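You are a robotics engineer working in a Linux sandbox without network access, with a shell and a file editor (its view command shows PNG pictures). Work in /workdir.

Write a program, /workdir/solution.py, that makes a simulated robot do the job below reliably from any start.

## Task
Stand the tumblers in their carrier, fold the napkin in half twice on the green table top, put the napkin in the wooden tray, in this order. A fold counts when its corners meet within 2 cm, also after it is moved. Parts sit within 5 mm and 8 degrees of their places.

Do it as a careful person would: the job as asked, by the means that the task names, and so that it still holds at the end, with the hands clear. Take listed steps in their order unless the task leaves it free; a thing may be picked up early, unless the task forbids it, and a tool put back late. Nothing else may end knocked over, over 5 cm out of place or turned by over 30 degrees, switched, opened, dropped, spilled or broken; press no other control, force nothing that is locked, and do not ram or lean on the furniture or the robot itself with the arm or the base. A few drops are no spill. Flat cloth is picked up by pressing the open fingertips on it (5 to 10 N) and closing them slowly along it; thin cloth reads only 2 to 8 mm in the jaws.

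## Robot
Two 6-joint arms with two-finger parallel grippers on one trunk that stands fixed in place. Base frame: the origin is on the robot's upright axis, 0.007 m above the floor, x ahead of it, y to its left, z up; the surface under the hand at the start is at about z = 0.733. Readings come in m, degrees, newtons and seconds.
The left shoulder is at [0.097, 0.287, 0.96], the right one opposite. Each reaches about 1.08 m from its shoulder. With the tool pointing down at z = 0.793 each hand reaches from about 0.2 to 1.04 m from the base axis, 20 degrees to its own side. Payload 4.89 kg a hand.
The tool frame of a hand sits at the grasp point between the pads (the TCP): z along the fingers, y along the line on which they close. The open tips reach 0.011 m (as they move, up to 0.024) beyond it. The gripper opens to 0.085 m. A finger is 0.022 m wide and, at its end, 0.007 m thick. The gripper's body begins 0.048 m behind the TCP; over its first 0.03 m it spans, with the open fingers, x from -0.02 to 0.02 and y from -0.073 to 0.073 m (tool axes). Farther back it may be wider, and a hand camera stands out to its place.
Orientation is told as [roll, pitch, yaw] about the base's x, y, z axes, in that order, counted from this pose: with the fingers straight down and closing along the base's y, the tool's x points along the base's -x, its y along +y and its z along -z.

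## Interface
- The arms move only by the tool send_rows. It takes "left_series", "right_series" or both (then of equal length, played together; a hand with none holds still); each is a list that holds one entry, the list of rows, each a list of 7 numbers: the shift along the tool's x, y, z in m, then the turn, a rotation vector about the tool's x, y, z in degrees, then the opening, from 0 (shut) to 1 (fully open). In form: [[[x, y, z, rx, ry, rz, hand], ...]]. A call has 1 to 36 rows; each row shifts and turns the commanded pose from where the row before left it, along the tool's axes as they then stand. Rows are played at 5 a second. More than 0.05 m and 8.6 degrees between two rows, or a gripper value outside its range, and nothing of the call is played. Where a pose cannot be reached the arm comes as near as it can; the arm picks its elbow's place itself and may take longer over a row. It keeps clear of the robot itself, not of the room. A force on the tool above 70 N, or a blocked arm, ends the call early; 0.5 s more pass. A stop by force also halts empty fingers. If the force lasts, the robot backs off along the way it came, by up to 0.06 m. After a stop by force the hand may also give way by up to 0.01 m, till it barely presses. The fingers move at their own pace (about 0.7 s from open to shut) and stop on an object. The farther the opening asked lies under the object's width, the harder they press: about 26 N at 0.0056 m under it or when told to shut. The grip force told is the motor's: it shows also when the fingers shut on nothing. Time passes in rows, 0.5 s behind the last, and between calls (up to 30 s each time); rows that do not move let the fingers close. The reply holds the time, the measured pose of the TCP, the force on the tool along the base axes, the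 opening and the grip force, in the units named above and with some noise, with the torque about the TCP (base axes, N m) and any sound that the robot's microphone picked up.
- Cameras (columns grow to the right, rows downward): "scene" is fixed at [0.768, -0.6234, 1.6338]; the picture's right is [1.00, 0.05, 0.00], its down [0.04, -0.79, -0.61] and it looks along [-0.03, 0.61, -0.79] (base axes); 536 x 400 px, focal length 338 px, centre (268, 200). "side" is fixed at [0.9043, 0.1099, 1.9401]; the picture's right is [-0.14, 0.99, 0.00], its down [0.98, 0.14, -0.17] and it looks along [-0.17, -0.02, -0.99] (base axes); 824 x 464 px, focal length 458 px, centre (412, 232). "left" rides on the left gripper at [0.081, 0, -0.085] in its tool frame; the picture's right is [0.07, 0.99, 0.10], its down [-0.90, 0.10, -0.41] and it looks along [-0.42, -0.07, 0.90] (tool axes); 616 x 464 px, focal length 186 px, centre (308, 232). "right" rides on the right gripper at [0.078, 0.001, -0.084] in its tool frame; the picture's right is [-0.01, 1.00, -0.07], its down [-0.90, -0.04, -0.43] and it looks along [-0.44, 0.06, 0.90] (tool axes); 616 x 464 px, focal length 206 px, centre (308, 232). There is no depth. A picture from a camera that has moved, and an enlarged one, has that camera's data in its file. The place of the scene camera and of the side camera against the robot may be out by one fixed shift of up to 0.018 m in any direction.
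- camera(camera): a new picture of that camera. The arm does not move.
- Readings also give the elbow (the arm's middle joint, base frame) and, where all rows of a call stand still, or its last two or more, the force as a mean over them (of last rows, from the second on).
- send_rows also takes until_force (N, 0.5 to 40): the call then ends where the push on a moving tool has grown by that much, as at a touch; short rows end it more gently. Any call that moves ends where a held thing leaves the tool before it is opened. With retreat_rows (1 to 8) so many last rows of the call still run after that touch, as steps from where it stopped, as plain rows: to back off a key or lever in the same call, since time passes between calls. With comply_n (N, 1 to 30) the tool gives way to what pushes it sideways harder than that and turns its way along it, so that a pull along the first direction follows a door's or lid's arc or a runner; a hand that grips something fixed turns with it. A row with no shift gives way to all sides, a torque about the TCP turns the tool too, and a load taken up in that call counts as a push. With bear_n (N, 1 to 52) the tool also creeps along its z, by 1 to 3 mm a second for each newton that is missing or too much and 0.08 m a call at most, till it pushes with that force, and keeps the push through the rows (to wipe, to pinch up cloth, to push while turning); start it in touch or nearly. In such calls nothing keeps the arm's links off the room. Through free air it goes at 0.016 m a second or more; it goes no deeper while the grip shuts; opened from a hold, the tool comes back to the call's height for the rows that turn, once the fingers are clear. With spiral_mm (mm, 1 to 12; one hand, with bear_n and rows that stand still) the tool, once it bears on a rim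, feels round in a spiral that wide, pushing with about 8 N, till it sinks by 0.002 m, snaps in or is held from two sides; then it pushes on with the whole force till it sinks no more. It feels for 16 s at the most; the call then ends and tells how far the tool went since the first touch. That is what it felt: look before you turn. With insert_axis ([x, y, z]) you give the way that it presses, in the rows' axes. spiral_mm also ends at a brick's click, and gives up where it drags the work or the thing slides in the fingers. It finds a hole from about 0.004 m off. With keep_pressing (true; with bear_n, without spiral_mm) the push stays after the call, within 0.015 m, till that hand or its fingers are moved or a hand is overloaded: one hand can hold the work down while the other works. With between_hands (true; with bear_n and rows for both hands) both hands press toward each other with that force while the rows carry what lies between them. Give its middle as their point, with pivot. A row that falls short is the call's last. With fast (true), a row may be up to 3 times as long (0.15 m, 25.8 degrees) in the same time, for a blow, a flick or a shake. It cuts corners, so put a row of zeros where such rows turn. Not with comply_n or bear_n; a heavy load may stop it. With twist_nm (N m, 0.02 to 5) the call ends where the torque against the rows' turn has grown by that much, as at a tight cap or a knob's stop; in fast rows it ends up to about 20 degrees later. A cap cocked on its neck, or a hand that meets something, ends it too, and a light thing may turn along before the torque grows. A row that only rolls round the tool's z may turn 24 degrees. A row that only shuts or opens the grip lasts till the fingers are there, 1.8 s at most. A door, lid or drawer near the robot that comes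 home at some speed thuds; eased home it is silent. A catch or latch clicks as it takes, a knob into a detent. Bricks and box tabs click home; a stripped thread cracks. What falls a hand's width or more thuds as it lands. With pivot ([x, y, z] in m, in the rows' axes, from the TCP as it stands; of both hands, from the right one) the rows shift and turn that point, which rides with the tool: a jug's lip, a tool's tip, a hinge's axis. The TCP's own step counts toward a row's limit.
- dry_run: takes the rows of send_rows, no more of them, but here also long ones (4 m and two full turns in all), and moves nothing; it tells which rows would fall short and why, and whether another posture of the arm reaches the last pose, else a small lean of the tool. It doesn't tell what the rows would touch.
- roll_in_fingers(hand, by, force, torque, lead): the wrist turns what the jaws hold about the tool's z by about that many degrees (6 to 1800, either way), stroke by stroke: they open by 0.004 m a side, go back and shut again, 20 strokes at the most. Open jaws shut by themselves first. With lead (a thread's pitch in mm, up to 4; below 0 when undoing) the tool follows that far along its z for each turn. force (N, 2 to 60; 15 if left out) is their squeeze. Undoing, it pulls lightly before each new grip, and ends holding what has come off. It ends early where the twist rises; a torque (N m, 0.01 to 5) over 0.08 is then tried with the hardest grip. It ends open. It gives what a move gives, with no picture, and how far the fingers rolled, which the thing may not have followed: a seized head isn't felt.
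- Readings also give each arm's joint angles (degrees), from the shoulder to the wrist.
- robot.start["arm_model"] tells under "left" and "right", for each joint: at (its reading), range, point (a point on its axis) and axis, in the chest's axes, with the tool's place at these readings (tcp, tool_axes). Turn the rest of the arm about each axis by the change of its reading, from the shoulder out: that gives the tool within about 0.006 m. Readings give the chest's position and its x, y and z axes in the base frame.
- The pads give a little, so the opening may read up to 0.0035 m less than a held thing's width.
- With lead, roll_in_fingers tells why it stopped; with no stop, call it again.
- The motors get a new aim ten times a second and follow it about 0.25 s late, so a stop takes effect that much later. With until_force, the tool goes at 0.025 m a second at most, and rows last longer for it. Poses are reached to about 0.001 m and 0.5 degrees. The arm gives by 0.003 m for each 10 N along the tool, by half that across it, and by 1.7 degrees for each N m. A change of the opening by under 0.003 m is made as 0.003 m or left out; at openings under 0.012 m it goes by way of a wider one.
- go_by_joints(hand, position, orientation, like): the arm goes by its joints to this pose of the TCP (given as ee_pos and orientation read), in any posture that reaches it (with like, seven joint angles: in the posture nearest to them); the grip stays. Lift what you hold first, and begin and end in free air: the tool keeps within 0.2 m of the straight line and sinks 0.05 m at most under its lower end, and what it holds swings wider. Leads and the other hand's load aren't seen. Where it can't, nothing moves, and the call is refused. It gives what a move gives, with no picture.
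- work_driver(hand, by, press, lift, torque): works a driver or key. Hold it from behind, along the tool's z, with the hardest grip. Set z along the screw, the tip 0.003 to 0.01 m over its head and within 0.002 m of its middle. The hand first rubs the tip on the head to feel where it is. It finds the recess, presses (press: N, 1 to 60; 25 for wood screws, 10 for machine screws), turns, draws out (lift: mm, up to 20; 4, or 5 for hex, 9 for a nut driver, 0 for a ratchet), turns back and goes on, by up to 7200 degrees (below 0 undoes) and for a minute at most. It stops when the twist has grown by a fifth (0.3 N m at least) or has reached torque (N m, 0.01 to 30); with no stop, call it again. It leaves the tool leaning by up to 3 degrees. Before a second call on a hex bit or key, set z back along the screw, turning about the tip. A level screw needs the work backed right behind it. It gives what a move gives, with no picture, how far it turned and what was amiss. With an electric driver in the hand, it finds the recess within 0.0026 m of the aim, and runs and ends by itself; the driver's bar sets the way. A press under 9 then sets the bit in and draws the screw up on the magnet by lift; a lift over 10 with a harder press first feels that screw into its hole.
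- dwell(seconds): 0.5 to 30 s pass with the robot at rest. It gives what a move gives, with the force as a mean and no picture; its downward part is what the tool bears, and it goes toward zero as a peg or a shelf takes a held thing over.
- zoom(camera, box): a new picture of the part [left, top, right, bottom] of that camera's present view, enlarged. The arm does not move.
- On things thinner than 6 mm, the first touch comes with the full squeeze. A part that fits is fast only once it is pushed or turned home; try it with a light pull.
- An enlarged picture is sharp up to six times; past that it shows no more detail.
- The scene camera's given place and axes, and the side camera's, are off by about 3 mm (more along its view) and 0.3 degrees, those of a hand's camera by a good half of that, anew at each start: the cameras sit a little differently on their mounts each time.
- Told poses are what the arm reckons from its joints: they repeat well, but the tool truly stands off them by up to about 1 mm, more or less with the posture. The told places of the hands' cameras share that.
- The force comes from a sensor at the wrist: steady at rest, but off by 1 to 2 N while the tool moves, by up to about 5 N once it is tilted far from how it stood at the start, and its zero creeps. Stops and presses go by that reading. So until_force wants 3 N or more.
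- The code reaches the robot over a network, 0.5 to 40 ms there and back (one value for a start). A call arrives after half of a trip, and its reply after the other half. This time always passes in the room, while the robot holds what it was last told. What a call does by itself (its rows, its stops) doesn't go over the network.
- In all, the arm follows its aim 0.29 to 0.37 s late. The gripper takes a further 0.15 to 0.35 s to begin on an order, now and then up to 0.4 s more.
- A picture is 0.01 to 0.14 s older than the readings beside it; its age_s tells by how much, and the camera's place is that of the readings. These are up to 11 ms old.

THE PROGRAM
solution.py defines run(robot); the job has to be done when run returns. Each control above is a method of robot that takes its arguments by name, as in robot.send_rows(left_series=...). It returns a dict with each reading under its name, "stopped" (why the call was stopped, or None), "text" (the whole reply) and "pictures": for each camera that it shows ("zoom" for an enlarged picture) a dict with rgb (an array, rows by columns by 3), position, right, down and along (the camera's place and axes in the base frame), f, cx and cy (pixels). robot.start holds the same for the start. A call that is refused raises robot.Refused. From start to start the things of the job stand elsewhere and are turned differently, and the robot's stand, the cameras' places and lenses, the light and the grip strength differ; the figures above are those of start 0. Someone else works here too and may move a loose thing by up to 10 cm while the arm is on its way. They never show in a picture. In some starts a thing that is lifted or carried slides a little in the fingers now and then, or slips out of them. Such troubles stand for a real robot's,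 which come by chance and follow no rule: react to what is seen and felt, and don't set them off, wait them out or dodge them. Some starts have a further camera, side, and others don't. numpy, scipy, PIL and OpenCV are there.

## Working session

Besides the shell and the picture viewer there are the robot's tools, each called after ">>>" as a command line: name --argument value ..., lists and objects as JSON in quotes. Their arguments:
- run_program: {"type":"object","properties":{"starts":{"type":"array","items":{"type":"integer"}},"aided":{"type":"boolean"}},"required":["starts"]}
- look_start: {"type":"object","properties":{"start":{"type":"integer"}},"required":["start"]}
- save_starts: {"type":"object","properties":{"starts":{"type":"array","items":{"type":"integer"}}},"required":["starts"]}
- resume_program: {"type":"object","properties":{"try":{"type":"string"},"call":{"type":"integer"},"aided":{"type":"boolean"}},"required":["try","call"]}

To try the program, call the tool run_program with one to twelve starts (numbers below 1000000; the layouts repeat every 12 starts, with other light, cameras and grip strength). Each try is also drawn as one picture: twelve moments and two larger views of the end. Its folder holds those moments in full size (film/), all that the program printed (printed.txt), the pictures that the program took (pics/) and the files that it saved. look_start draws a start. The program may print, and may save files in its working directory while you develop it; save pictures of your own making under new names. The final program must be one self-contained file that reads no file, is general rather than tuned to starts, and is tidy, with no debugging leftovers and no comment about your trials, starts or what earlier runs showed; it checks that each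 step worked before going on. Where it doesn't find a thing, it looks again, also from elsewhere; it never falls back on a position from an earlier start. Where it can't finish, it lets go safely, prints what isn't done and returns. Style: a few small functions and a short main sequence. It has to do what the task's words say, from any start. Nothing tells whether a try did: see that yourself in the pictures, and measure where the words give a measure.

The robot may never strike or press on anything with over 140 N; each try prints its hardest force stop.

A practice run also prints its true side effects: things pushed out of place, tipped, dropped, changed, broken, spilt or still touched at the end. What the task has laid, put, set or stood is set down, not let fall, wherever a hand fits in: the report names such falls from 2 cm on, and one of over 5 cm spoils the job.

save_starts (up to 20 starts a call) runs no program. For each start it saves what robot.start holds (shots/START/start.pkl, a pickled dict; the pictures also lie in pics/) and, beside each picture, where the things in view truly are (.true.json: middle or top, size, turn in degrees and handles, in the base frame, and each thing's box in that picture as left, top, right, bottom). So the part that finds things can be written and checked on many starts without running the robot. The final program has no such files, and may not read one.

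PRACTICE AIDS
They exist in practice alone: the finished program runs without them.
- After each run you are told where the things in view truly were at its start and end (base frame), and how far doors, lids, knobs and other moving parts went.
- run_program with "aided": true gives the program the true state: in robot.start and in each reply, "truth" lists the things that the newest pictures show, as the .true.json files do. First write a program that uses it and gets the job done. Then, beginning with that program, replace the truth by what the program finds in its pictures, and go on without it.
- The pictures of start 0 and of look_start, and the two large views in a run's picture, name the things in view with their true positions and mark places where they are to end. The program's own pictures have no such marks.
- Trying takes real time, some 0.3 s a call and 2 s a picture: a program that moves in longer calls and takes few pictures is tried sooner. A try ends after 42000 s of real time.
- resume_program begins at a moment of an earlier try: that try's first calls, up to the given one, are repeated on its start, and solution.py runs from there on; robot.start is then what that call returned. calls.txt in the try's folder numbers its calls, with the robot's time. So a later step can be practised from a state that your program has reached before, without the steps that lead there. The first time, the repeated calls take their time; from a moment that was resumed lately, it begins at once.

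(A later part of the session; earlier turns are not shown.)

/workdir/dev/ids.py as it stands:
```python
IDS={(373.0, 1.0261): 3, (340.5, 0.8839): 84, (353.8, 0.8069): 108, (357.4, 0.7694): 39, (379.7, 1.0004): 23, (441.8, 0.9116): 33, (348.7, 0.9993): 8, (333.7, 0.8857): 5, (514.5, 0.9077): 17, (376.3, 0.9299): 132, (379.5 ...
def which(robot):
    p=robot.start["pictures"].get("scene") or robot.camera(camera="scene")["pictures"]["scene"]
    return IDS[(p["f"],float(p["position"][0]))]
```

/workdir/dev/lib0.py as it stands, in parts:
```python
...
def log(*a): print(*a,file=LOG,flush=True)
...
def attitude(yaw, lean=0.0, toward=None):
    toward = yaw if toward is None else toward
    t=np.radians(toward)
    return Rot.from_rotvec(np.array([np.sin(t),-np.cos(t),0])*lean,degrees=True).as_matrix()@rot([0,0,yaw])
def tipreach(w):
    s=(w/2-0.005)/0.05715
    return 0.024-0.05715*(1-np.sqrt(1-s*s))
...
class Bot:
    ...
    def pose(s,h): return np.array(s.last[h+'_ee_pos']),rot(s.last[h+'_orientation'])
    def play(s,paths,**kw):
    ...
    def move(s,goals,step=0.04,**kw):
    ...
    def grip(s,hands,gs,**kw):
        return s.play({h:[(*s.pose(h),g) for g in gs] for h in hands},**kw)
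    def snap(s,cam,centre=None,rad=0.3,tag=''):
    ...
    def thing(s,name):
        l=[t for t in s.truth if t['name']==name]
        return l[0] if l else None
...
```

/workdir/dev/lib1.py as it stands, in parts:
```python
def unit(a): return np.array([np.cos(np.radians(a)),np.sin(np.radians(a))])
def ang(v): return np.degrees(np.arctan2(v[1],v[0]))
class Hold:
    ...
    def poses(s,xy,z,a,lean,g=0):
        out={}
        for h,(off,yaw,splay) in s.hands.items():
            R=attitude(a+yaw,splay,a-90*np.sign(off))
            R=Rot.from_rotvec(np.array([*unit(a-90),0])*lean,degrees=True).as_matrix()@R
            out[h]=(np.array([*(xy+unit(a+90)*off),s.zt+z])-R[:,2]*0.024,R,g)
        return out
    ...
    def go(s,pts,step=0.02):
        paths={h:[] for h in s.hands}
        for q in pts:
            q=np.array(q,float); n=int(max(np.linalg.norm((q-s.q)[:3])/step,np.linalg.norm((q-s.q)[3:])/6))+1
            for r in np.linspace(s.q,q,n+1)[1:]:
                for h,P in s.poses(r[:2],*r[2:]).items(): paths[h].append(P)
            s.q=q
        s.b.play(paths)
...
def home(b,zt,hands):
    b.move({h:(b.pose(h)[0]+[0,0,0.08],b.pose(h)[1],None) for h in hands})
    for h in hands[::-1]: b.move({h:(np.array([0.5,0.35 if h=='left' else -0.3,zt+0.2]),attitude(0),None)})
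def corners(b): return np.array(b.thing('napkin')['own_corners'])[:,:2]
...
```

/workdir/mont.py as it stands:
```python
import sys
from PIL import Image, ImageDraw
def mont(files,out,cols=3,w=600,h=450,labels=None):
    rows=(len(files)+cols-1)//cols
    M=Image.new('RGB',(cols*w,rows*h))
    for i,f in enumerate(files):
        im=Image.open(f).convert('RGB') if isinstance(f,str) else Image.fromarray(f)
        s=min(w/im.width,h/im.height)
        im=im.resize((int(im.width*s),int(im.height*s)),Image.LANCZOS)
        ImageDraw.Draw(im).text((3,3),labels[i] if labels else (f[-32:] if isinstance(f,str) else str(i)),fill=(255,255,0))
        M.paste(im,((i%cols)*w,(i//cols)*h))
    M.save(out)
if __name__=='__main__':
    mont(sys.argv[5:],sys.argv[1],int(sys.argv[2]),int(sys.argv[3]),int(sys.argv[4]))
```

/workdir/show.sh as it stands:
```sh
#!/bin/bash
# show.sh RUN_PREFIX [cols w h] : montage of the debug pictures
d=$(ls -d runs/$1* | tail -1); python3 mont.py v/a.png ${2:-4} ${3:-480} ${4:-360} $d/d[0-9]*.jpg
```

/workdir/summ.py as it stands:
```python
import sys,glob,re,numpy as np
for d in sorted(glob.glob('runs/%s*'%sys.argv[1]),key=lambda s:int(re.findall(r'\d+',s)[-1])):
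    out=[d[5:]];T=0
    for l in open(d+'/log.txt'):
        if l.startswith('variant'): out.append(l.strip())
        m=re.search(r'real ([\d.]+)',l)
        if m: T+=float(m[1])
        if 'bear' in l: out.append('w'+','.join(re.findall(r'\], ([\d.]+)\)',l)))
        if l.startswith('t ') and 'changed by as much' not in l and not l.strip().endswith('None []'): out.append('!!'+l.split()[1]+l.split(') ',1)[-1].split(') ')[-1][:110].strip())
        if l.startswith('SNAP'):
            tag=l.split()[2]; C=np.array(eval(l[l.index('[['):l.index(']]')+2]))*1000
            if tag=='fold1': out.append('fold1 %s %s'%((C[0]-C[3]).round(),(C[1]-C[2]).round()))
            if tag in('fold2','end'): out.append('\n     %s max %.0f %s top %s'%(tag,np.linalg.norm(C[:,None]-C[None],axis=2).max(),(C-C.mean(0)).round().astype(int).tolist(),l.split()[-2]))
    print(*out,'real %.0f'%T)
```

>>> run_program --starts '[0,84,24,36,48,60]' --aided true

```text
start 0: the program ran to its end; ended at 90 s after 34 calls; force stops 0; side effects: none; picture: runs/007_start0/film.png
truly, at the start (base frame, m): tumbler carrier middle [0.947, 0.45, 0.79], turned -45.0 degrees; steel tea tumbler middle [0.661, 0.309, 0.767], turned -81.0 degrees; steel tea tumbler middle [0.639, 0.391, 0.767], turned -85.0 degrees; steel tea tumbler middle [0.693, 0.63, 0.767], turned -56.0 degrees; steel tea tumbler middle [0.759, 0.311, 0.767], turned -90.0 degrees; steel tea tumbler middle [0.645, 0.513, 0.767], turned -174.0 degrees; steel tea tumbler middle [0.777, 0.533, 0.767], turned -83.0 degrees; napkin middle [0.823, 0.071, 0.734], its own corners [[0.645, 0.248, 0.733], [0.644, -0.105, 0.733], [1.001, -0.106, 0.733], [1.002, 0.247, 0.733]], 100% lying open; green table top top [0.938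, 0.091, 0.733], turned -90.0 degrees; tea tray top [0.808, -0.298, 0.738], turned -103.0 degrees; wooden tray middle [0.808, -0.298, 0.744], turned -103.0 degrees
truly, at the end (base frame, m): tumbler carrier middle [0.947, 0.45, 0.79], turned -45.0 degrees; steel tea tumbler middle [0.661, 0.309, 0.767], turned -81.0 degrees; steel tea tumbler middle [0.639, 0.391, 0.767], turned -85.0 degrees; steel tea tumbler middle [0.693, 0.63, 0.767], turned -56.0 degrees; steel tea tumbler middle [0.759, 0.311, 0.767], turned -90.0 degrees; steel tea tumbler middle [0.645, 0.513, 0.767], turned -174.0 degrees; steel tea tumbler middle [0.777, 0.533, 0.767], turned -83.0 degrees; napkin middle [0.752, 0.052, 0.744], its own corners [[0.779, 0.217, 0.733], [0.777, -0.108, 0.742], [0.817, 0.092, 0.733], [0.795, 0.114, 0.735]], 25% lying open; green table top top [0.938, 0.091, 0.733], turned -90.0 degrees; tea tray top [0.808, -0.298, 0.738], turned -103.0 degrees; wooden tray middle [0.808, -0.298, 0.744], turned -103.0 degrees

start 84: the program ran to its end; ended at 100 s after 34 calls; force stops 0; side effects: none; picture: runs/007_start84/film.png
truly, at the start (base frame, m): tumbler carrier middle [0.947, 0.45, 0.79], turned -45.0 degrees; steel tea tumbler middle [0.661, 0.309, 0.767], turned -81.0 degrees; steel tea tumbler middle [0.639, 0.391, 0.767], turned -85.0 degrees; steel tea tumbler middle [0.693, 0.631, 0.767], turned -56.0 degrees; steel tea tumbler middle [0.759, 0.311, 0.767], turned -90.0 degrees; steel tea tumbler middle [0.645, 0.514, 0.767], turned -174.0 degrees; steel tea tumbler middle [0.777, 0.533, 0.767], turned -83.0 degrees; napkin middle [0.823, 0.071, 0.734], its own corners [[0.645, 0.248, 0.733], [0.644, -0.104, 0.733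], [1.001, -0.105, 0.733], [1.002, 0.247, 0.733]], 100% lying open; green table top top [0.938, 0.091, 0.733], turned -90.0 degrees; tea tray top [0.808, -0.297, 0.738], turned -103.0 degrees
truly, at the end (base frame, m): tumbler carrier middle [0.947, 0.45, 0.79], turned -45.0 degrees; steel tea tumbler middle [0.661, 0.309, 0.767], turned -81.0 degrees; steel tea tumbler middle [0.639, 0.391, 0.767], turned -85.0 degrees; steel tea tumbler middle [0.693, 0.631, 0.767], turned -56.0 degrees; steel tea tumbler middle [0.759, 0.311, 0.767], turned -90.0 degrees; steel tea tumbler middle [0.645, 0.514, 0.767], turned -174.0 degrees; steel tea tumbler middle [0.777, 0.533, 0.767], turned -83.0 degrees; napkin middle [0.813, -0.289, 0.741], its own corners [[0.758, -0.181, 0.74], [0.771, -0.169, 0.747], [0.786, -0.171, 0.75], [0.78, -0.195, 0.742]], 27% lying open; green table top top [0.938, 0.091, 0.733], turned -90.0 degrees; tea tray top [0.808, -0.297, 0.738], turned -103.0 degrees; wooden tray middle [0.808, -0.297, 0.744], turned -103.0 degrees

start 24: the program ran to its end; ended at 88 s after 34 calls; force stops 0; side effects: none; picture: runs/007_start24/film.png
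truly, at the start (base frame, m): tumbler carrier middle [0.947, 0.45, 0.79], turned -45.0 degrees; steel tea tumbler middle [0.661, 0.309, 0.767], turned -81.0 degrees; steel tea tumbler middle [0.639, 0.391, 0.767], turned -85.0 degrees; steel tea tumbler middle [0.693, 0.63, 0.767], turned -56.0 degrees; steel tea tumbler middle [0.759, 0.311, 0.767], turned -90.0 degrees; steel tea tumbler middle [0.645, 0.513, 0.767], turned -174.0 degrees; steel tea tumbler middle [0.777, 0.533, 0.767], turned -83.0 degrees; napkin middle [0.823, 0.071, 0.734], its own corners [[0.645, 0.248, 0.733], [0.644, -0.105, 0.733], [1.001, -0.106, 0.733], [1.002, 0.247, 0.733]], 100% lying open; green table top top [0.938, 0.091, 0.733], turned -90.0 degrees; tea tray top [0.808, -0.298, 0.738], turned -103.0 degrees; wooden tray middle [0.808, -0.298, 0.744], turned -103.0 degrees
truly, at the end (base frame, m): tumbler carrier middle [0.947, 0.45, 0.79], turned -45.0 degrees; steel tea tumbler middle [0.661, 0.309, 0.767], turned -81.0 degrees; steel tea tumbler middle [0.639, 0.391, 0.767], turned -85.0 degrees; steel tea tumbler middle [0.693, 0.63, 0.767], turned -56.0 degrees; steel tea tumbler middle [0.759, 0.311, 0.767], turned -90.0 degrees; steel tea tumbler middle [0.645, 0.513, 0.767], turned -174.0 degrees; steel tea tumbler middle [0.777, 0.533, 0.767], turned -83.0 degrees; napkin middle [0.817, -0.302, 0.742], its own corners [[0.754, -0.228, 0.739], [0.779, -0.193, 0.745], [0.793, -0.179, 0.738], [0.762, -0.201, 0.738]], 27% lying open; green table top top [0.938, 0.091, 0.733], turned -90.0 degrees; tea tray top [0.808, -0.298, 0.738], turned -103.0 degrees; wooden tray middle [0.808, -0.298, 0.744], turned -103.0 degrees

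start 36: the program ran to its end; ended at 91 s after 34 calls; force stops 0; side effects: none; picture: runs/007_start36/film.png
truly, at the start (base frame, m): tumbler carrier middle [0.947, 0.45, 0.79], turned -45.0 degrees; steel tea tumbler middle [0.661, 0.309, 0.767], turned -81.0 degrees; steel tea tumbler middle [0.639, 0.391, 0.767], turned -85.0 degrees; steel tea tumbler middle [0.693, 0.63, 0.767], turned -56.0 degrees; steel tea tumbler middle [0.759, 0.311, 0.767], turned -90.0 degrees; steel tea tumbler middle [0.645, 0.513, 0.767], turned -174.0 degrees; steel tea tumbler middle [0.777, 0.533, 0.767], turned -83.0 degrees; napkin middle [0.823, 0.071, 0.734], its own corners [[0.645, 0.248, 0.733], [0.644, -0.105, 0.733], [1.001, -0.106, 0.733], [1.002, 0.247, 0.733]], 100% lying open; green table top top [0.938, 0.091, 0.733], turned -90.0 degrees; tea tray top [0.808, -0.298, 0.738], turned -103.0 degrees; wooden tray middle [0.808, -0.298, 0.744], turned -103.0 degrees
truly, at the end (base frame, m): tumbler carrier middle [0.947, 0.45, 0.79], turned -45.0 degrees; steel tea tumbler middle [0.661, 0.309, 0.767], turned -81.0 degrees; steel tea tumbler middle [0.639, 0.391, 0.767], turned -85.0 degrees; steel tea tumbler middle [0.693, 0.63, 0.767], turned -56.0 degrees; steel tea tumbler middle [0.759, 0.311, 0.767], turned -90.0 degrees; steel tea tumbler middle [0.645, 0.513, 0.767], turned -174.0 degrees; steel tea tumbler middle [0.777, 0.533, 0.767], turned -83.0 degrees; napkin middle [0.812, -0.292, 0.743], its own corners [[0.771, -0.192, 0.753], [0.726, -0.203, 0.738], [0.787, -0.172, 0.777], [0.812, -0.188, 0.765]], 29% lying open; green table top top [0.938, 0.091, 0.733], turned -90.0 degrees; tea tray top [0.812, -0.318, 0.738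], turned -101.0 degrees; wooden tray middle [0.812, -0.318, 0.744], turned -101.0 degrees

start 48: the program ran to its end; ended at 82 s after 34 calls; force stops 0; side effects: none; picture: runs/007_start48/film.png
truly, at the start (base frame, m): tumbler carrier middle [0.947, 0.45, 0.79], turned -45.0 degrees; steel tea tumbler middle [0.661, 0.309, 0.767], turned -81.0 degrees; steel tea tumbler middle [0.639, 0.391, 0.767], turned -85.0 degrees; steel tea tumbler middle [0.693, 0.631, 0.767], turned -56.0 degrees; steel tea tumbler middle [0.759, 0.311, 0.767], turned -90.0 degrees; steel tea tumbler middle [0.645, 0.514, 0.767], turned -174.0 degrees; steel tea tumbler middle [0.777, 0.533, 0.767], turned -83.0 degrees; napkin middle [0.823, 0.071, 0.734], its own corners [[0.645, 0.248, 0.733], [0.644, -0.104, 0.733], [1.001, -0.105, 0.733], [1.002, 0.247, 0.733]], 100% lying open; green table top top [0.938, 0.091, 0.733], turned -90.0 degrees; tea tray top [0.808, -0.297, 0.738], turned -103.0 degrees; wooden tray middle [0.808, -0.297, 0.744], turned -103.0 degrees
truly, at the end (base frame, m): tumbler carrier middle [0.947, 0.45, 0.79], turned -45.0 degrees; steel tea tumbler middle [0.661, 0.309, 0.767], turned -81.0 degrees; steel tea tumbler middle [0.639, 0.391, 0.767], turned -85.0 degrees; steel tea tumbler middle [0.693, 0.631, 0.767], turned -56.0 degrees; steel tea tumbler middle [0.759, 0.311, 0.767], turned -90.0 degrees; steel tea tumbler middle [0.645, 0.514, 0.767], turned -174.0 degrees; steel tea tumbler middle [0.777, 0.533, 0.767], turned -83.0 degrees; napkin middle [0.731, 0.054, 0.743], its own corners [[0.821, 0.239, 0.733], [0.662, -0.08, 0.733], [0.818, 0.076, 0.737], [0.757, 0.103, 0.735]], 36% lying open; green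 table top top [0.938, 0.091, 0.733], turned -90.0 degrees; tea tray top [0.808, -0.297, 0.738], turned -103.0 degrees; wooden tray middle [0.808, -0.297, 0.744], turned -103.0 degrees

start 60: the program ran to its end; ended at 97 s after 34 calls; force stops 0; side effects: none; picture: runs/007_start60/film.png
truly, at the start (base frame, m): tumbler carrier middle [0.947, 0.45, 0.79], turned -45.0 degrees; steel tea tumbler middle [0.661, 0.309, 0.767], turned -81.0 degrees; steel tea tumbler middle [0.639, 0.391, 0.767], turned -85.0 degrees; steel tea tumbler middle [0.693, 0.631, 0.767], turned -56.0 degrees; steel tea tumbler middle [0.759, 0.311, 0.767], turned -90.0 degrees; steel tea tumbler middle [0.645, 0.514, 0.767], turned -174.0 degrees; steel tea tumbler middle [0.777, 0.533, 0.767], turned -83.0 degrees; napkin middle [0.823, 0.071, 0.734], its own corners [[0.645, 0.248, 0.733], [0.644, -0.104, 0.733], [1.001, -0.105, 0.733], [1.002, 0.247, 0.733]], 100% lying open; green table top top [0.938, 0.091, 0.733], turned -90.0 degrees; tea tray top [0.808, -0.297, 0.738], turned -103.0 degrees
truly, at the end (base frame, m): tumbler carrier middle [0.947, 0.45, 0.79], turned -45.0 degrees; steel tea tumbler middle [0.661, 0.309, 0.767], turned -81.0 degrees; steel tea tumbler middle [0.639, 0.391, 0.767], turned -85.0 degrees; steel tea tumbler middle [0.693, 0.631, 0.767], turned -56.0 degrees; steel tea tumbler middle [0.759, 0.311, 0.767], turned -90.0 degrees; steel tea tumbler middle [0.645, 0.514, 0.767], turned -174.0 degrees; steel tea tumbler middle [0.777, 0.533, 0.767], turned -83.0 degrees; napkin middle [0.818, -0.297, 0.742], its own corners [[0.713, -0.239, 0.74], [0.757, -0.184, 0.74], [0.765, -0.177, 0.738], [0.741, -0.225,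 0.741]], 29% lying open; green table top top [0.938, 0.091, 0.733], turned -90.0 degrees; tea tray top [0.808, -0.297, 0.738], turned -103.0 degrees; wooden tray middle [0.808, -0.297, 0.744], turned -103.0 degrees
```

```bash
cd /workdir; N=$(ls runs | tail -1 | cut -c1-3); python3 summ.py $N;  python3 mont.py v/a.png 5 360 250 runs/${N}_start*/d0*.jpg
```

```text
007_start0 variant 0.045 7 w0.0028,0.0028 fold1 [-36.   3.   0.] [-36.   4.   0.] w0.0024,0.0 
     fold2 max 325 [[-13, 138, -3], [-15, -187, 6], [25, 13, -3], [3, 35, -1]] top 0.782 w0.0 
     end max 325 [[-13, 138, -3], [-15, -187, 6], [25, 13, -3], [3, 35, -1]] top 0.782 real 192
007_start24 variant 0.065 7 w0.0026,0.002 fold1 [-10.   5.   1.] [-9.  2.  0.] w0.0033,0.0 
     fold2 max 49 [[-27, 8, -1], [5, -7, 2], [18, -10, 1], [4, 8, -1]] top 0.754 w0.0043 
     end max 63 [[-18, -28, -1], [7, 7, 5], [21, 21, -2], [-10, -1, -2]] top 0.757 real 278
007_start36 variant 0.065 12 w0.0023,0.002 fold1 [-10.  -6.  -1.] [-51.  22.   0.] w0.0043,0.0023 
     fold2 max 112 [[4, -1, 1], [-56, 33, 0], [18, -3, 0], [36, -30, 0]] top 0.759 w0.002 
     end max 91 [[-3, -3, -5], [-48, -14, -20], [13, 17, 19], [38, 1, 7]] top 0.777 real 266
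007_start48 variant 0.045 4 w0.002,0.0033 fold1 [-6. -9. -2.] [-50.  -5.   0.] w0.0017,0.0 
     fold2 max 354 [[50, 162, -1], [-93, -162, 0], [50, -16, 2], [-7, 15, 0]] top 0.773 w0.0 
     end max 356 [[56, 154, -2], [-102, -164, -2], [54, -8, 2], [-8, 18, 0]] top 0.773 real 170
007_start60 variant 0.08 7 w0.0019,0.0023 fold1 [-1.  1. -2.] [-3.  0. -1.] w0.0042,0.0049 
     fold2 max 48 [[-17, 23, 0], [0, -9, 1], [11, -16, 0], [6, 2, 0]] top 0.758 w0.0023 
     end max 81 [[-31, -33, 0], [13, 22, 0], [21, 29, -2], [-3, -19, 1]] top 0.77 real 306
007_start84 variant 0.045 12 w0.002,0.0025 fold1 [ 1.  2. -1.] [-1.  1. -1.] w0.0027,0.0035 
     fold2 max 26 [[2, 13, -1], [-5, 1, -1], [-5, -12, -1], [7, -1, 2]] top 0.752 w0.0032 
     end max 31 [[-16, -2, -5], [-3, 10, 2], [12, 8, 5], [6, -16, -3]] top 0.759 real 298
```

View /workdir/v/a.png

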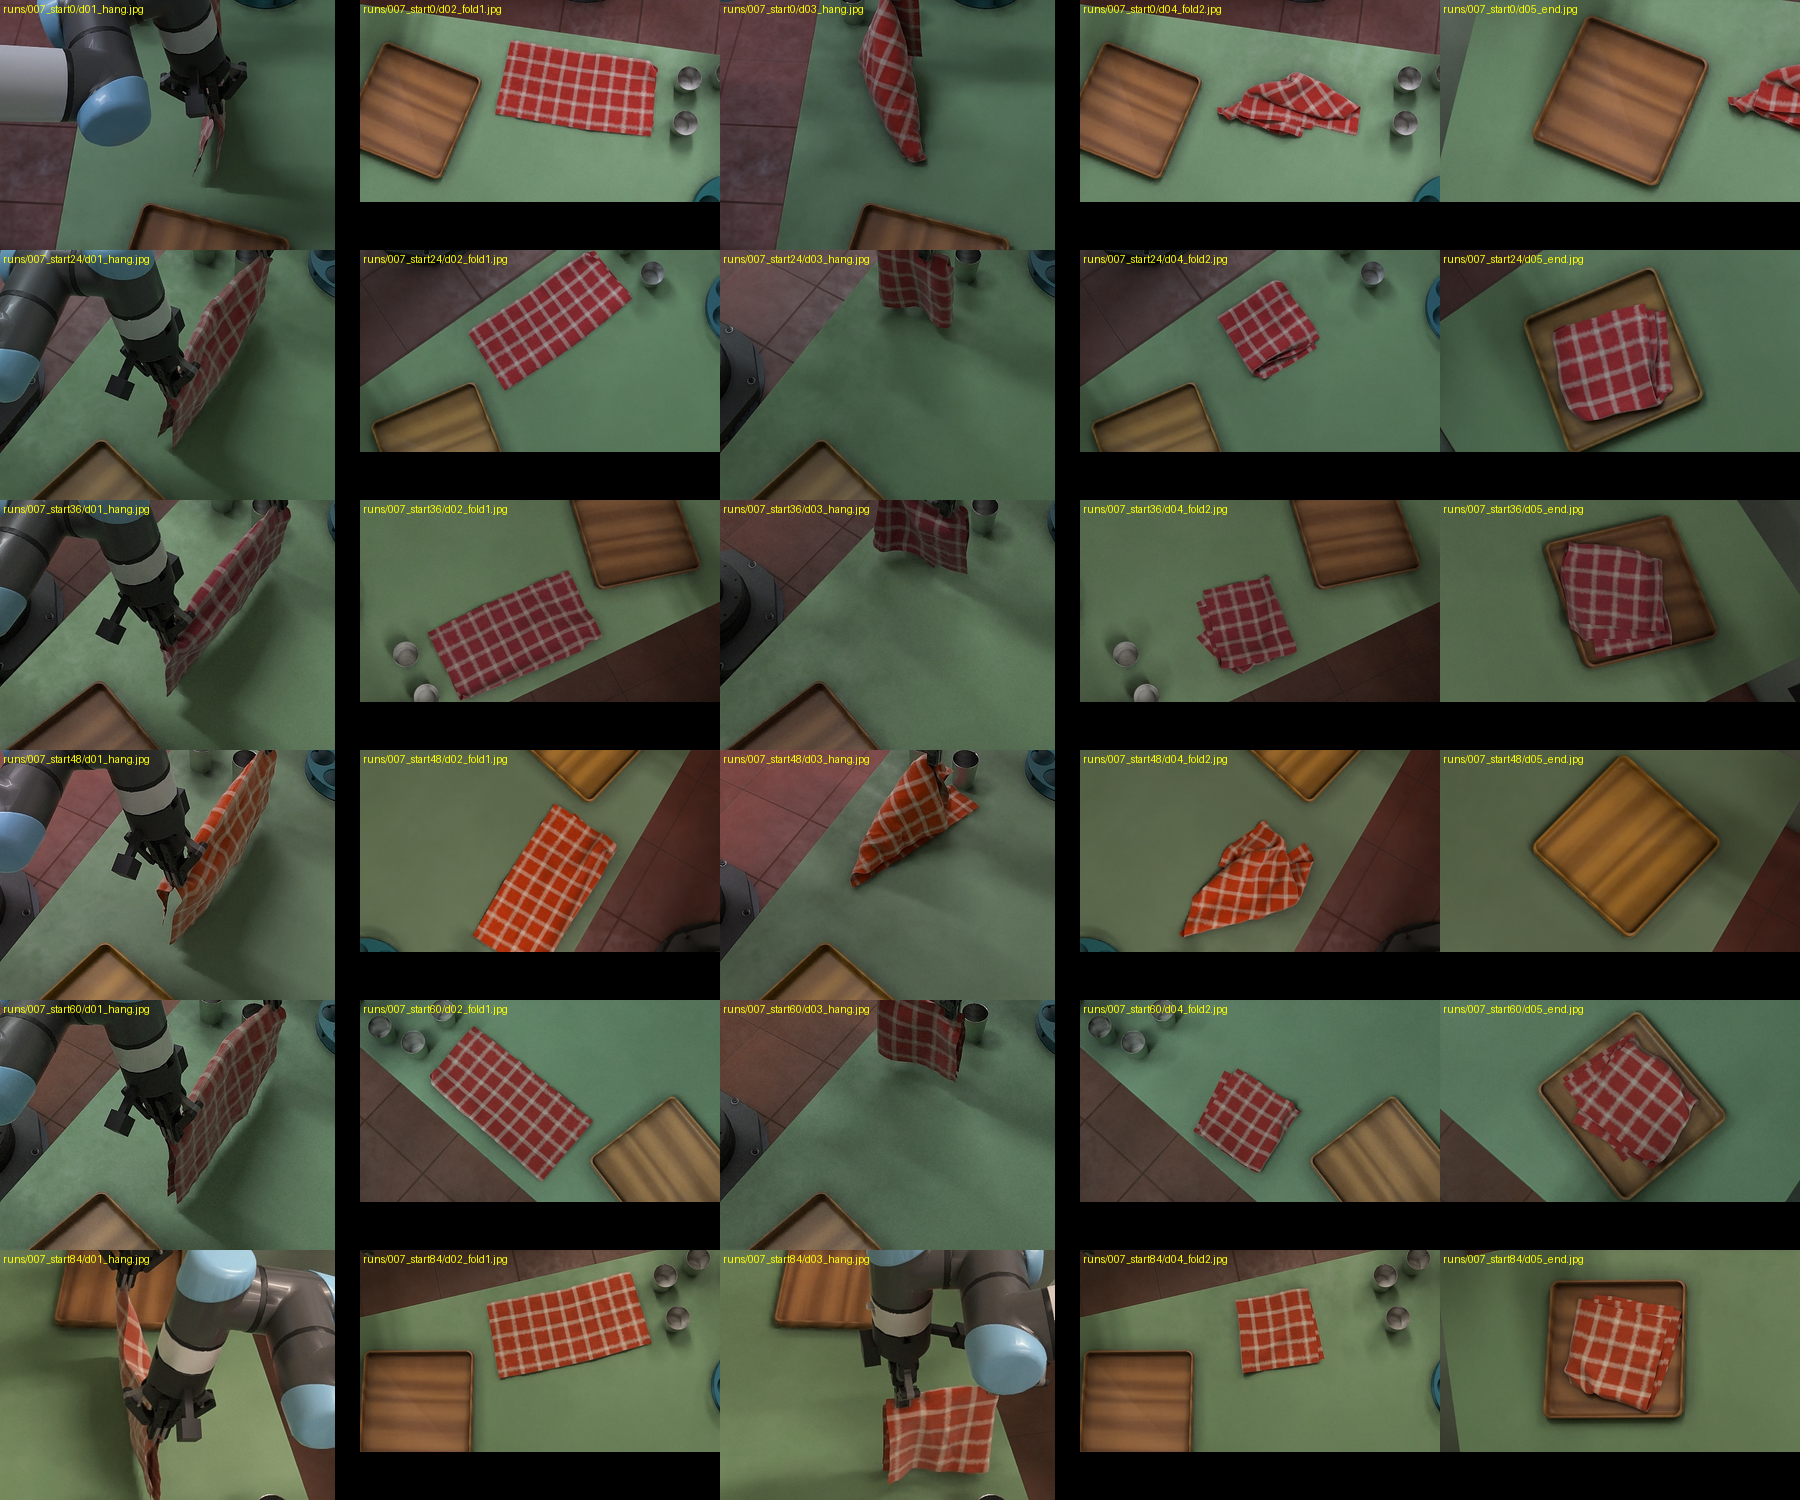

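```bash
cd /workdir
cat > dev/e5.py <<'E'
def main(robot):
    b=Bot(robot); b.truth=robot.start['truth']
    tb=b.thing('green table top'); zt=tb['top'][2]; xe=tb['top'][0]-0.35
    C=corners(b); e=C[:2].mean(0)
    H=Hold(b,zt,{'left':(0.12,-90,0),'right':(-0.12,90,0)})
    x=e[0]
    for over in (0.015,0.025,0.035):
        c=np.array([x+0.05,e[1]])
        b.move(H.poses(c,0.1,0,0,0)); b.move(H.poses(c,0.005,0,0,0),step=0.025)
        b.grip(['left','right'],[0,0,0],bear_n=4)
        b.move({h:(b.pose(h)[0]+[xe-over-x,0,0],b.pose(h)[1],0) for h in H.hands},step=0.008,bear_n=4)
        b.move({h:(b.pose(h)[0]+[0,0,0.1],b.pose(h)[1],0) for h in H.hands})
        b.move({'right':(np.array([xe-0.075,-0.15,zt+0.1]),attitude(90),0)})
        R=attitude(90,70,0)
        b.move({'right':(np.array([xe-0.05,-0.12,zt+0.0]),R,0)})
        b.snap('right',tag='o%d'%(over*1000)); b.snap('scene',[xe,-0.05,zt],rad=0.12)
        b.move({'right':(np.array([xe-0.05,-0.12,zt+0.1]),attitude(90),0)})
        x=xe-over
    b.move({'right':(np.array([xe-0.06,-0.08,zt+0.0]),attitude(90,70,0),0)}); log(b.last['right_joint angles'])
    for h,y,yaw in (('right',-0.08,90),('right',0.1,90),('right',-0.25,90),('left',0.08,-90),('left',0.22,-90)):
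        p0,R0=b.pose(h); rows=[]
        for lean in range(60,125,10):
            R=attitude(yaw,lean,0); p=np.array([xe-0.003,y,zt])-0.024*R[:,2]
            rows.append([*(R0.T@(p-p0)),*Rot.from_matrix(R0.T@R).as_rotvec(degrees=True),0]); p0,R0=p,R
        log(h,y,robot.dry_run(**{h+'_series':[np.array(rows).tolist()]})['text'])
E
cat dev/lib0.py dev/ids.py dev/lib1.py dev/e5.py > solution.py
```

```text
(no output)
```

>>> run_program --starts '[0]' --aided true

```text
start 0: the program ran to its end; ended at 44 s after 36 calls; force stops 0; side effects: none; picture: runs/008_start0/film.png
truly, at the start (base frame, m): tumbler carrier middle [0.947, 0.45, 0.79], turned -45.0 degrees; steel tea tumbler middle [0.661, 0.309, 0.767], turned -81.0 degrees; steel tea tumbler middle [0.639, 0.391, 0.767], turned -85.0 degrees; steel tea tumbler middle [0.693, 0.63, 0.767], turned -56.0 degrees; steel tea tumbler middle [0.759, 0.311, 0.767], turned -90.0 degrees; steel tea tumbler middle [0.645, 0.513, 0.767], turned -174.0 degrees; steel tea tumbler middle [0.777, 0.533, 0.767], turned -83.0 degrees; napkin middle [0.823, 0.071, 0.734], its own corners [[0.645, 0.248, 0.733], [0.644, -0.105, 0.733], [1.001, -0.106, 0.733], [1.002, 0.247, 0.733]], 100% lying open; green table top top [0.938, 0.091, 0.733], turned -90.0 degrees; tea tray top [0.808, -0.298, 0.738], turned -103.0 degrees; wooden tray middle [0.808, -0.298, 0.744], turned -103.0 degrees
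truly, at the end (base frame, m): tumbler carrier middle [0.947, 0.45, 0.79], turned -45.0 degrees; steel tea tumbler middle [0.661, 0.309, 0.767], turned -81.0 degrees; steel tea tumbler middle [0.639, 0.391, 0.767], turned -85.0 degrees; steel tea tumbler middle [0.693, 0.63, 0.767], turned -56.0 degrees; steel tea tumbler middle [0.759, 0.311, 0.767], turned -90.0 degrees; steel tea tumbler middle [0.645, 0.513, 0.767], turned -174.0 degrees; steel tea tumbler middle [0.777, 0.533, 0.767], turned -83.0 degrees; napkin middle [0.736, 0.07, 0.733], its own corners [[0.56, 0.248, 0.722], [0.558, -0.107, 0.726], [0.914, -0.108, 0.733], [0.914, 0.247, 0.733]], 98% lying open; green table top top [0.938, 0.091, 0.733], turned -90.0 degrees; tea tray top [0.808, -0.298, 0.738], turned -103.0 degrees; wooden tray middle [0.808, -0.298, 0.744], turned -103.0 degrees
```

```bash
cd /workdir; N=$(ls runs | tail -1 | cut -c1-3); grep -v "None \[\]$" runs/$N*/log.txt | cut -c1-330; grep bear runs/$N*/log.txt | cut -c1-200; ./show.sh $N 2 616 400
```

```text
SNAP 1 o15 [[0.575, 0.248, 0.733], [0.574, -0.106, 0.733], [0.931, -0.109, 0.733], [0.932, 0.247, 0.733]] 0.739 1.0
SNAP 2  [[0.575, 0.248, 0.733], [0.574, -0.106, 0.733], [0.931, -0.109, 0.733], [0.932, 0.247, 0.733]] 0.739 1.0
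SNAP 3 o25 [[0.566, 0.248, 0.733], [0.565, -0.107, 0.733], [0.923, -0.108, 0.733], [0.923, 0.247, 0.733]] 0.738 1.0
SNAP 4  [[0.566, 0.248, 0.733], [0.565, -0.107, 0.733], [0.923, -0.108, 0.733], [0.923, 0.247, 0.733]] 0.738 1.0
SNAP 5 o35 [[0.56, 0.248, 0.722], [0.558, -0.107, 0.726], [0.914, -0.108, 0.733], [0.914, 0.247, 0.733]] 0.738 0.98
SNAP 6  [[0.56, 0.248, 0.722], [0.558, -0.107, 0.726], [0.914, -0.108, 0.733], [0.914, 0.247, 0.733]] 0.738 0.98
[35.8, 68.6, 0.0, 117.6, 251.9, 123.1, -76.3]
right -0.08 right hand would fall short: row 5, 6, 7 (row 5: joint 4 at its end (1 is at the shoulder); short by 0.004 m and 9.0 degrees; another posture of the arm reaches the last pose)
right 0.1 right hand would fall short: row 7 (row 7: the arm would meet the robot's body; short by 0.002 m and 4.0 degrees; another posture of the arm reaches the last pose)
right -0.25 right hand would fall short: row 3, 4, 5, 6, 7 (row 3: joint 4 at its end (1 is at the shoulder); short by 0.004 m and 9.0 degrees; another posture of the arm reaches the last pose)
left 0.08 left hand would fall short: row 2, 3, 4, 5, 6, 7 (row 2: the arm would meet the other arm; short by 0.002 m and 5.0 degrees; another posture of the arm reaches the last pose)
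left 0.22 left hand would fall short: row 3, 4, 5, 6, 7 (row 3: joint 4 at its end (1 is at the shoulder); short by 0.004 m and 5.0 degrees; another posture of the arm reaches the last pose)
t 5.8 real 3.2 {'bear_n': 4} ('left', [0.6949, 0.1913, 0.7577], [0.2, -0.9, 1.5], 0.0) ('right', [0.694, -0.0482, 0.758], [-0.3, 0.3, 2.9], 0.0) None []
t 8.2 real 8.6 {'bear_n': 4} ('left', [0.6244, 0.1921, 0.7577], [1.7, 0.3, 5.0], 0.0) ('right', [0.6233, -0.0494, 0.7577], [1.2, -0.4, 4.0], 0.0) None []
t 19.9 real 1.9 {'bear_n': 4} ('left', [0.6227, 0.1917, 0.758], [-0.6, 0.2, 0.0], 0.0) ('right', [0.6229, -0.0491, 0.7577], [-0.3, 0.0, 3.6], 0.0) None []
t 20.9 real 2.6 {'bear_n': 4} ('left', [0.6134, 0.1918, 0.7577], [1.5, -0.3, 5.4], 0.0) ('right', [0.614, -0.0494, 0.7577], [1.6, 0.5, 3.8], 0.0) None []
t 32.5 real 1.9 {'bear_n': 4} ('left', [0.613, 0.1919, 0.7577], [-0.4, -0.3, 1.6], 0.0) ('right', [0.6136, -0.0484, 0.7578], [-0.1, 0.1, -0.3], 0.0) None []
t 33.6 real 2.5 {'bear_n': 4} ('left', [0.6041, 0.1915, 0.7577], [1.1, 0.3, 3.2], 0.0) ('right', [0.6042, -0.048, 0.7577], [1.1, 0.3, 4.9], 0.0) None []
```

View /workdir/v/a.png

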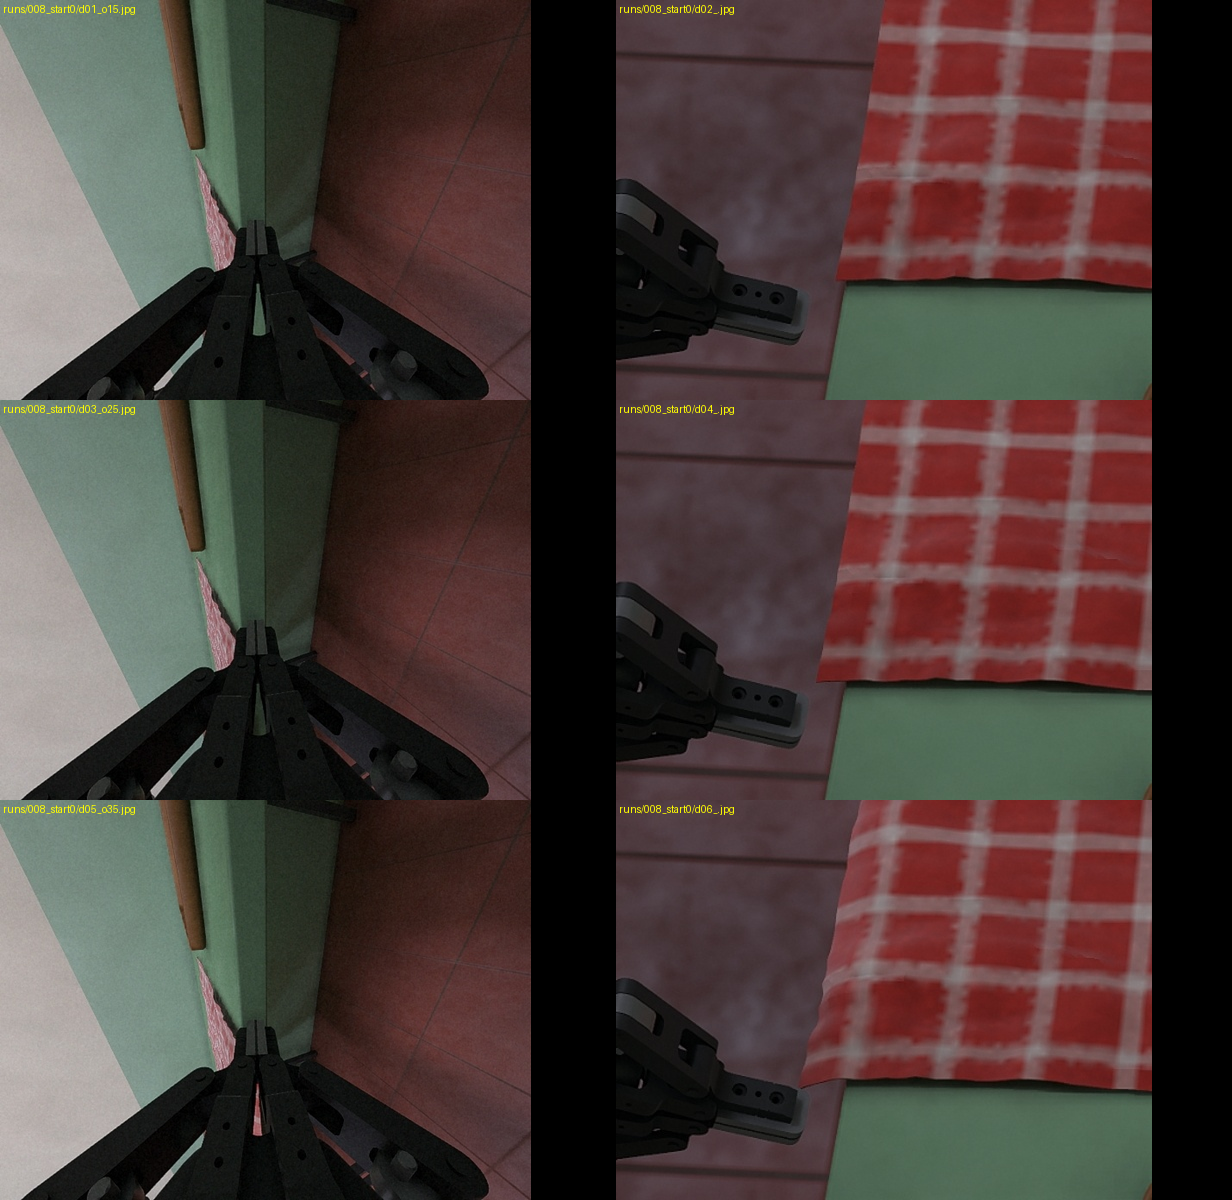

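```bash
cd /workdir
cat > dev/e6.py <<'E'
def slide(b,zt,h,c0,c1,turn,yaw0,via=None,force=5):
    g=0.9; tip=tipreach(g*0.085)
    b.move({h:(np.array([*c0,zt+0.13]),attitude(yaw0),g)}); b.move({h:(np.array([*c0,zt+0.008+tip]),attitude(yaw0),g)},step=0.025)
    b.grip([h],[g]*3,bear_n=force)
    z=b.pose(h)[0][2]
    Q=[np.array([*c0,0])]+([np.array([*via,0]),np.array([*via,turn])] if via is not None else [])+[np.array([*c1,turn])]
    path=[]
    for q0,q1 in zip(Q,Q[1:]):
        n=int(max(np.linalg.norm((q1-q0)[:2])/0.015,abs(q1[2]-q0[2])/7))+1
        path+=[(np.array([*q[:2],z]),attitude(yaw0+q[2]),g) for q in np.linspace(q0,q1,n+1)[1:]]
    b.play({h:path},bear_n=force)
    home(b,zt,[h])
class Face(Hold):
    def poses(s,xy,z,a,lean,g=0):
        out={}
        for h,(off,yaw,splay) in s.hands.items():
            R=attitude(a+yaw,splay,a-90*np.sign(off))
            R=Rot.from_rotvec(np.array([*unit(a-90),0])*lean,degrees=True).as_matrix()@R
            out[h]=(np.array([*(xy+unit(a+90)*off),s.zt+z])-R[:,2]*0.024,R,g)
        return out
    def take(s,xy,a,lean=65):
        b=s.b; u=unit(a)
        b.move(s.poses(xy-u*0.06,0.1,a,lean,0.5)); b.move(s.poses(xy-u*0.05,0.002,a,lean,0.5)); b.move(s.poses(xy,0.002,a,lean,0.5),step=0.015)
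        b.grip(list(s.hands),[0.25,0,0])
        s.q=np.array([*xy,0.002,a,lean])
    def release(s):
        b=s.b; x,y,z,a,lean=s.q; u=unit(a); xy=s.q[:2]
        b.move(s.poses(xy,z+0.002,a,lean,0.12)); b.grip(list(s.hands),[0.12])
        b.move(s.poses(xy-u*0.045,z+0.012,a,lean,0.12),step=0.008)
def sfold(b,H,foot,a,L,d,low,mid,shots):
    u=unit(a); q=H.q; Lh=L-d
    H.go([(*(q[:2]+u*0.03),0.08,a,45),(*(q[:2]+u*0.10),0.25,a,30),(*(q[:2]+u*0.06),Lh,a,30),(*(foot-u*0.04),Lh+0.02,a,30)],step=0.025)
    if shots: b.snap('scene',mid,tag='hang')
    H.go([(*(foot-u*0.03),Lh+0.005,a,30),(*(foot+u*0.06),Lh-0.03,a,30),(*(foot+u*0.21),L/2-d-0.005,a,30)])
    b.snap('scene',mid,tag='half')
    c=corners(b)[low]; 
    if low==[2,3]: c=c.mean(0)+u*d
    else: c=c.mean(0)+u*d+unit(a+90)*0.087
    p0=H.q[:2]
    H.go([(*(p0+(c-p0)*np.sin(t)),0.013+(L/2-d-0.018)*np.cos(t)**1.3,a,30+25*np.sin(t)) for t in np.linspace(0,np.pi/2,9)[1:]],step=0.015)
    H.release()
def main(robot):
    k=which(robot)//12
    tr=k%3
    log('variant',tr)
    b=Bot(robot); b.truth=robot.start['truth']
    tb=b.thing('green table top'); zt=tb['top'][2]; xe=tb['top'][0]-0.352; tray=b.thing('tea tray')
    C=corners(b); L=0.357; mid=[0.72,0.0,zt+0.05]; a=0
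    e=C[:2].mean(0); y=e[1]
    slide(b,zt,'left',e+[0.13,0],np.array([xe-0.022+0.13,y]),0,0)
    b.snap('side',mid,tag='slid')
    H=Face(b,zt,{'left':(0.158,-90,0),'right':(-0.158,90,0)})
    H.take(np.array([xe-0.003,y]),0)
    sfold(b,H,np.array([xe+0.01,y]),0,L,0.019,[2,3],mid,False); home(b,zt,['left','right'])
    b.snap('side',mid,tag='fold1'); C=corners(b)
    c=C.mean(0)+[0.087,0]; a=ang(C[0]+C[3]-C[1]-C[2])-90
    slide(b,zt,'left',c,np.array([xe-0.022+0.1765,y]),90-a,-45,via=np.array([xe+0.18,y]))
    b.snap('side',mid,tag='turned'); C=corners(b)
    y=C[[0,3],1].mean()+0.087
    H=Face(b,zt,{'left':(0.069,-90,15),'right':(-0.069,90,15)})
    H.take(np.array([xe-0.005,y]),0)
    sfold(b,H,np.array([xe+0.01,y]),0,0.353,0.017,[1,2],mid,False); home(b,zt,['left','right'])
    b.snap('side',mid,tag='fold2'); C=corners(b)
    c=C.mean(0)+0.087
    half=0.087 if tr==1 else 0.123; d=0.02 if tr==1 else 0.033
    y=0.04
    slide(b,zt,'right',c,np.array([xe-d-0.003+half,y]),0 if tr==1 else -45,20)
    b.snap('side',mid,tag='fold2')
    H=Face(b,zt,{'right':(0,90,0)})
    H.take(np.array([xe-0.003,y]),0); q=H.q
    T=np.array(tray['top'][:2]); at=tray['yaw']+(0 if tr==1 else 45); at+=90*round((35-at)/90); u=unit(at); Lh=2*half-d
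    end=T-u*(half-d)
    if tr<2:
        H.go([(q[0]+0.04,y,0.1,0,20),(q[0]+0.12,y,Lh+0.04,0,0),(*(T+u*0.0),Lh+0.04,at,10),(*(T+u*(half+0.02)),Lh+0.03,at,25)])
        b.snap('scene',[*T,zt+0.1],tag='hang')
        H.go([(*(T+u*(half+0.02)),Lh+0.008,at,25),(*(T+u*(half-0.06)),Lh-0.025,at,25),(*(end+u*0.015),0.05,at,40),(*end,0.016,at,45)],step=0.015)
    else:
        H.go([(q[0]+0.04,y,0.1,0,70),(q[0]+0.12,y,Lh+0.04,0,85),(*(T+u*(half+0.02)),Lh+0.03,at,85)])
        b.snap('scene',[*T,zt+0.1],tag='hang')
        H.go([(*(T+u*(half+0.02)),Lh+0.0,at,85),(*(T+u*(half-0.06)),Lh-0.035,at,85),(*(end+u*0.015),0.06,at,60),(*end,0.016,at,45)],step=0.015)
    H.release(); home(b,zt,['right'])
    b.snap('side',[*T,zt],rad=0.25,tag='end')
E
cat dev/lib0.py dev/ids.py dev/lib1.py dev/e6.py > solution.py; sed -i "s/if tag=='fold1': out.append('fold1 %s %s'%(/if tag in('fold1','turned'): out.append(tag+' %s %s'%(/; s/if 'bear' in l: /if 0: /" summ.py
```

```text
(no output)
```

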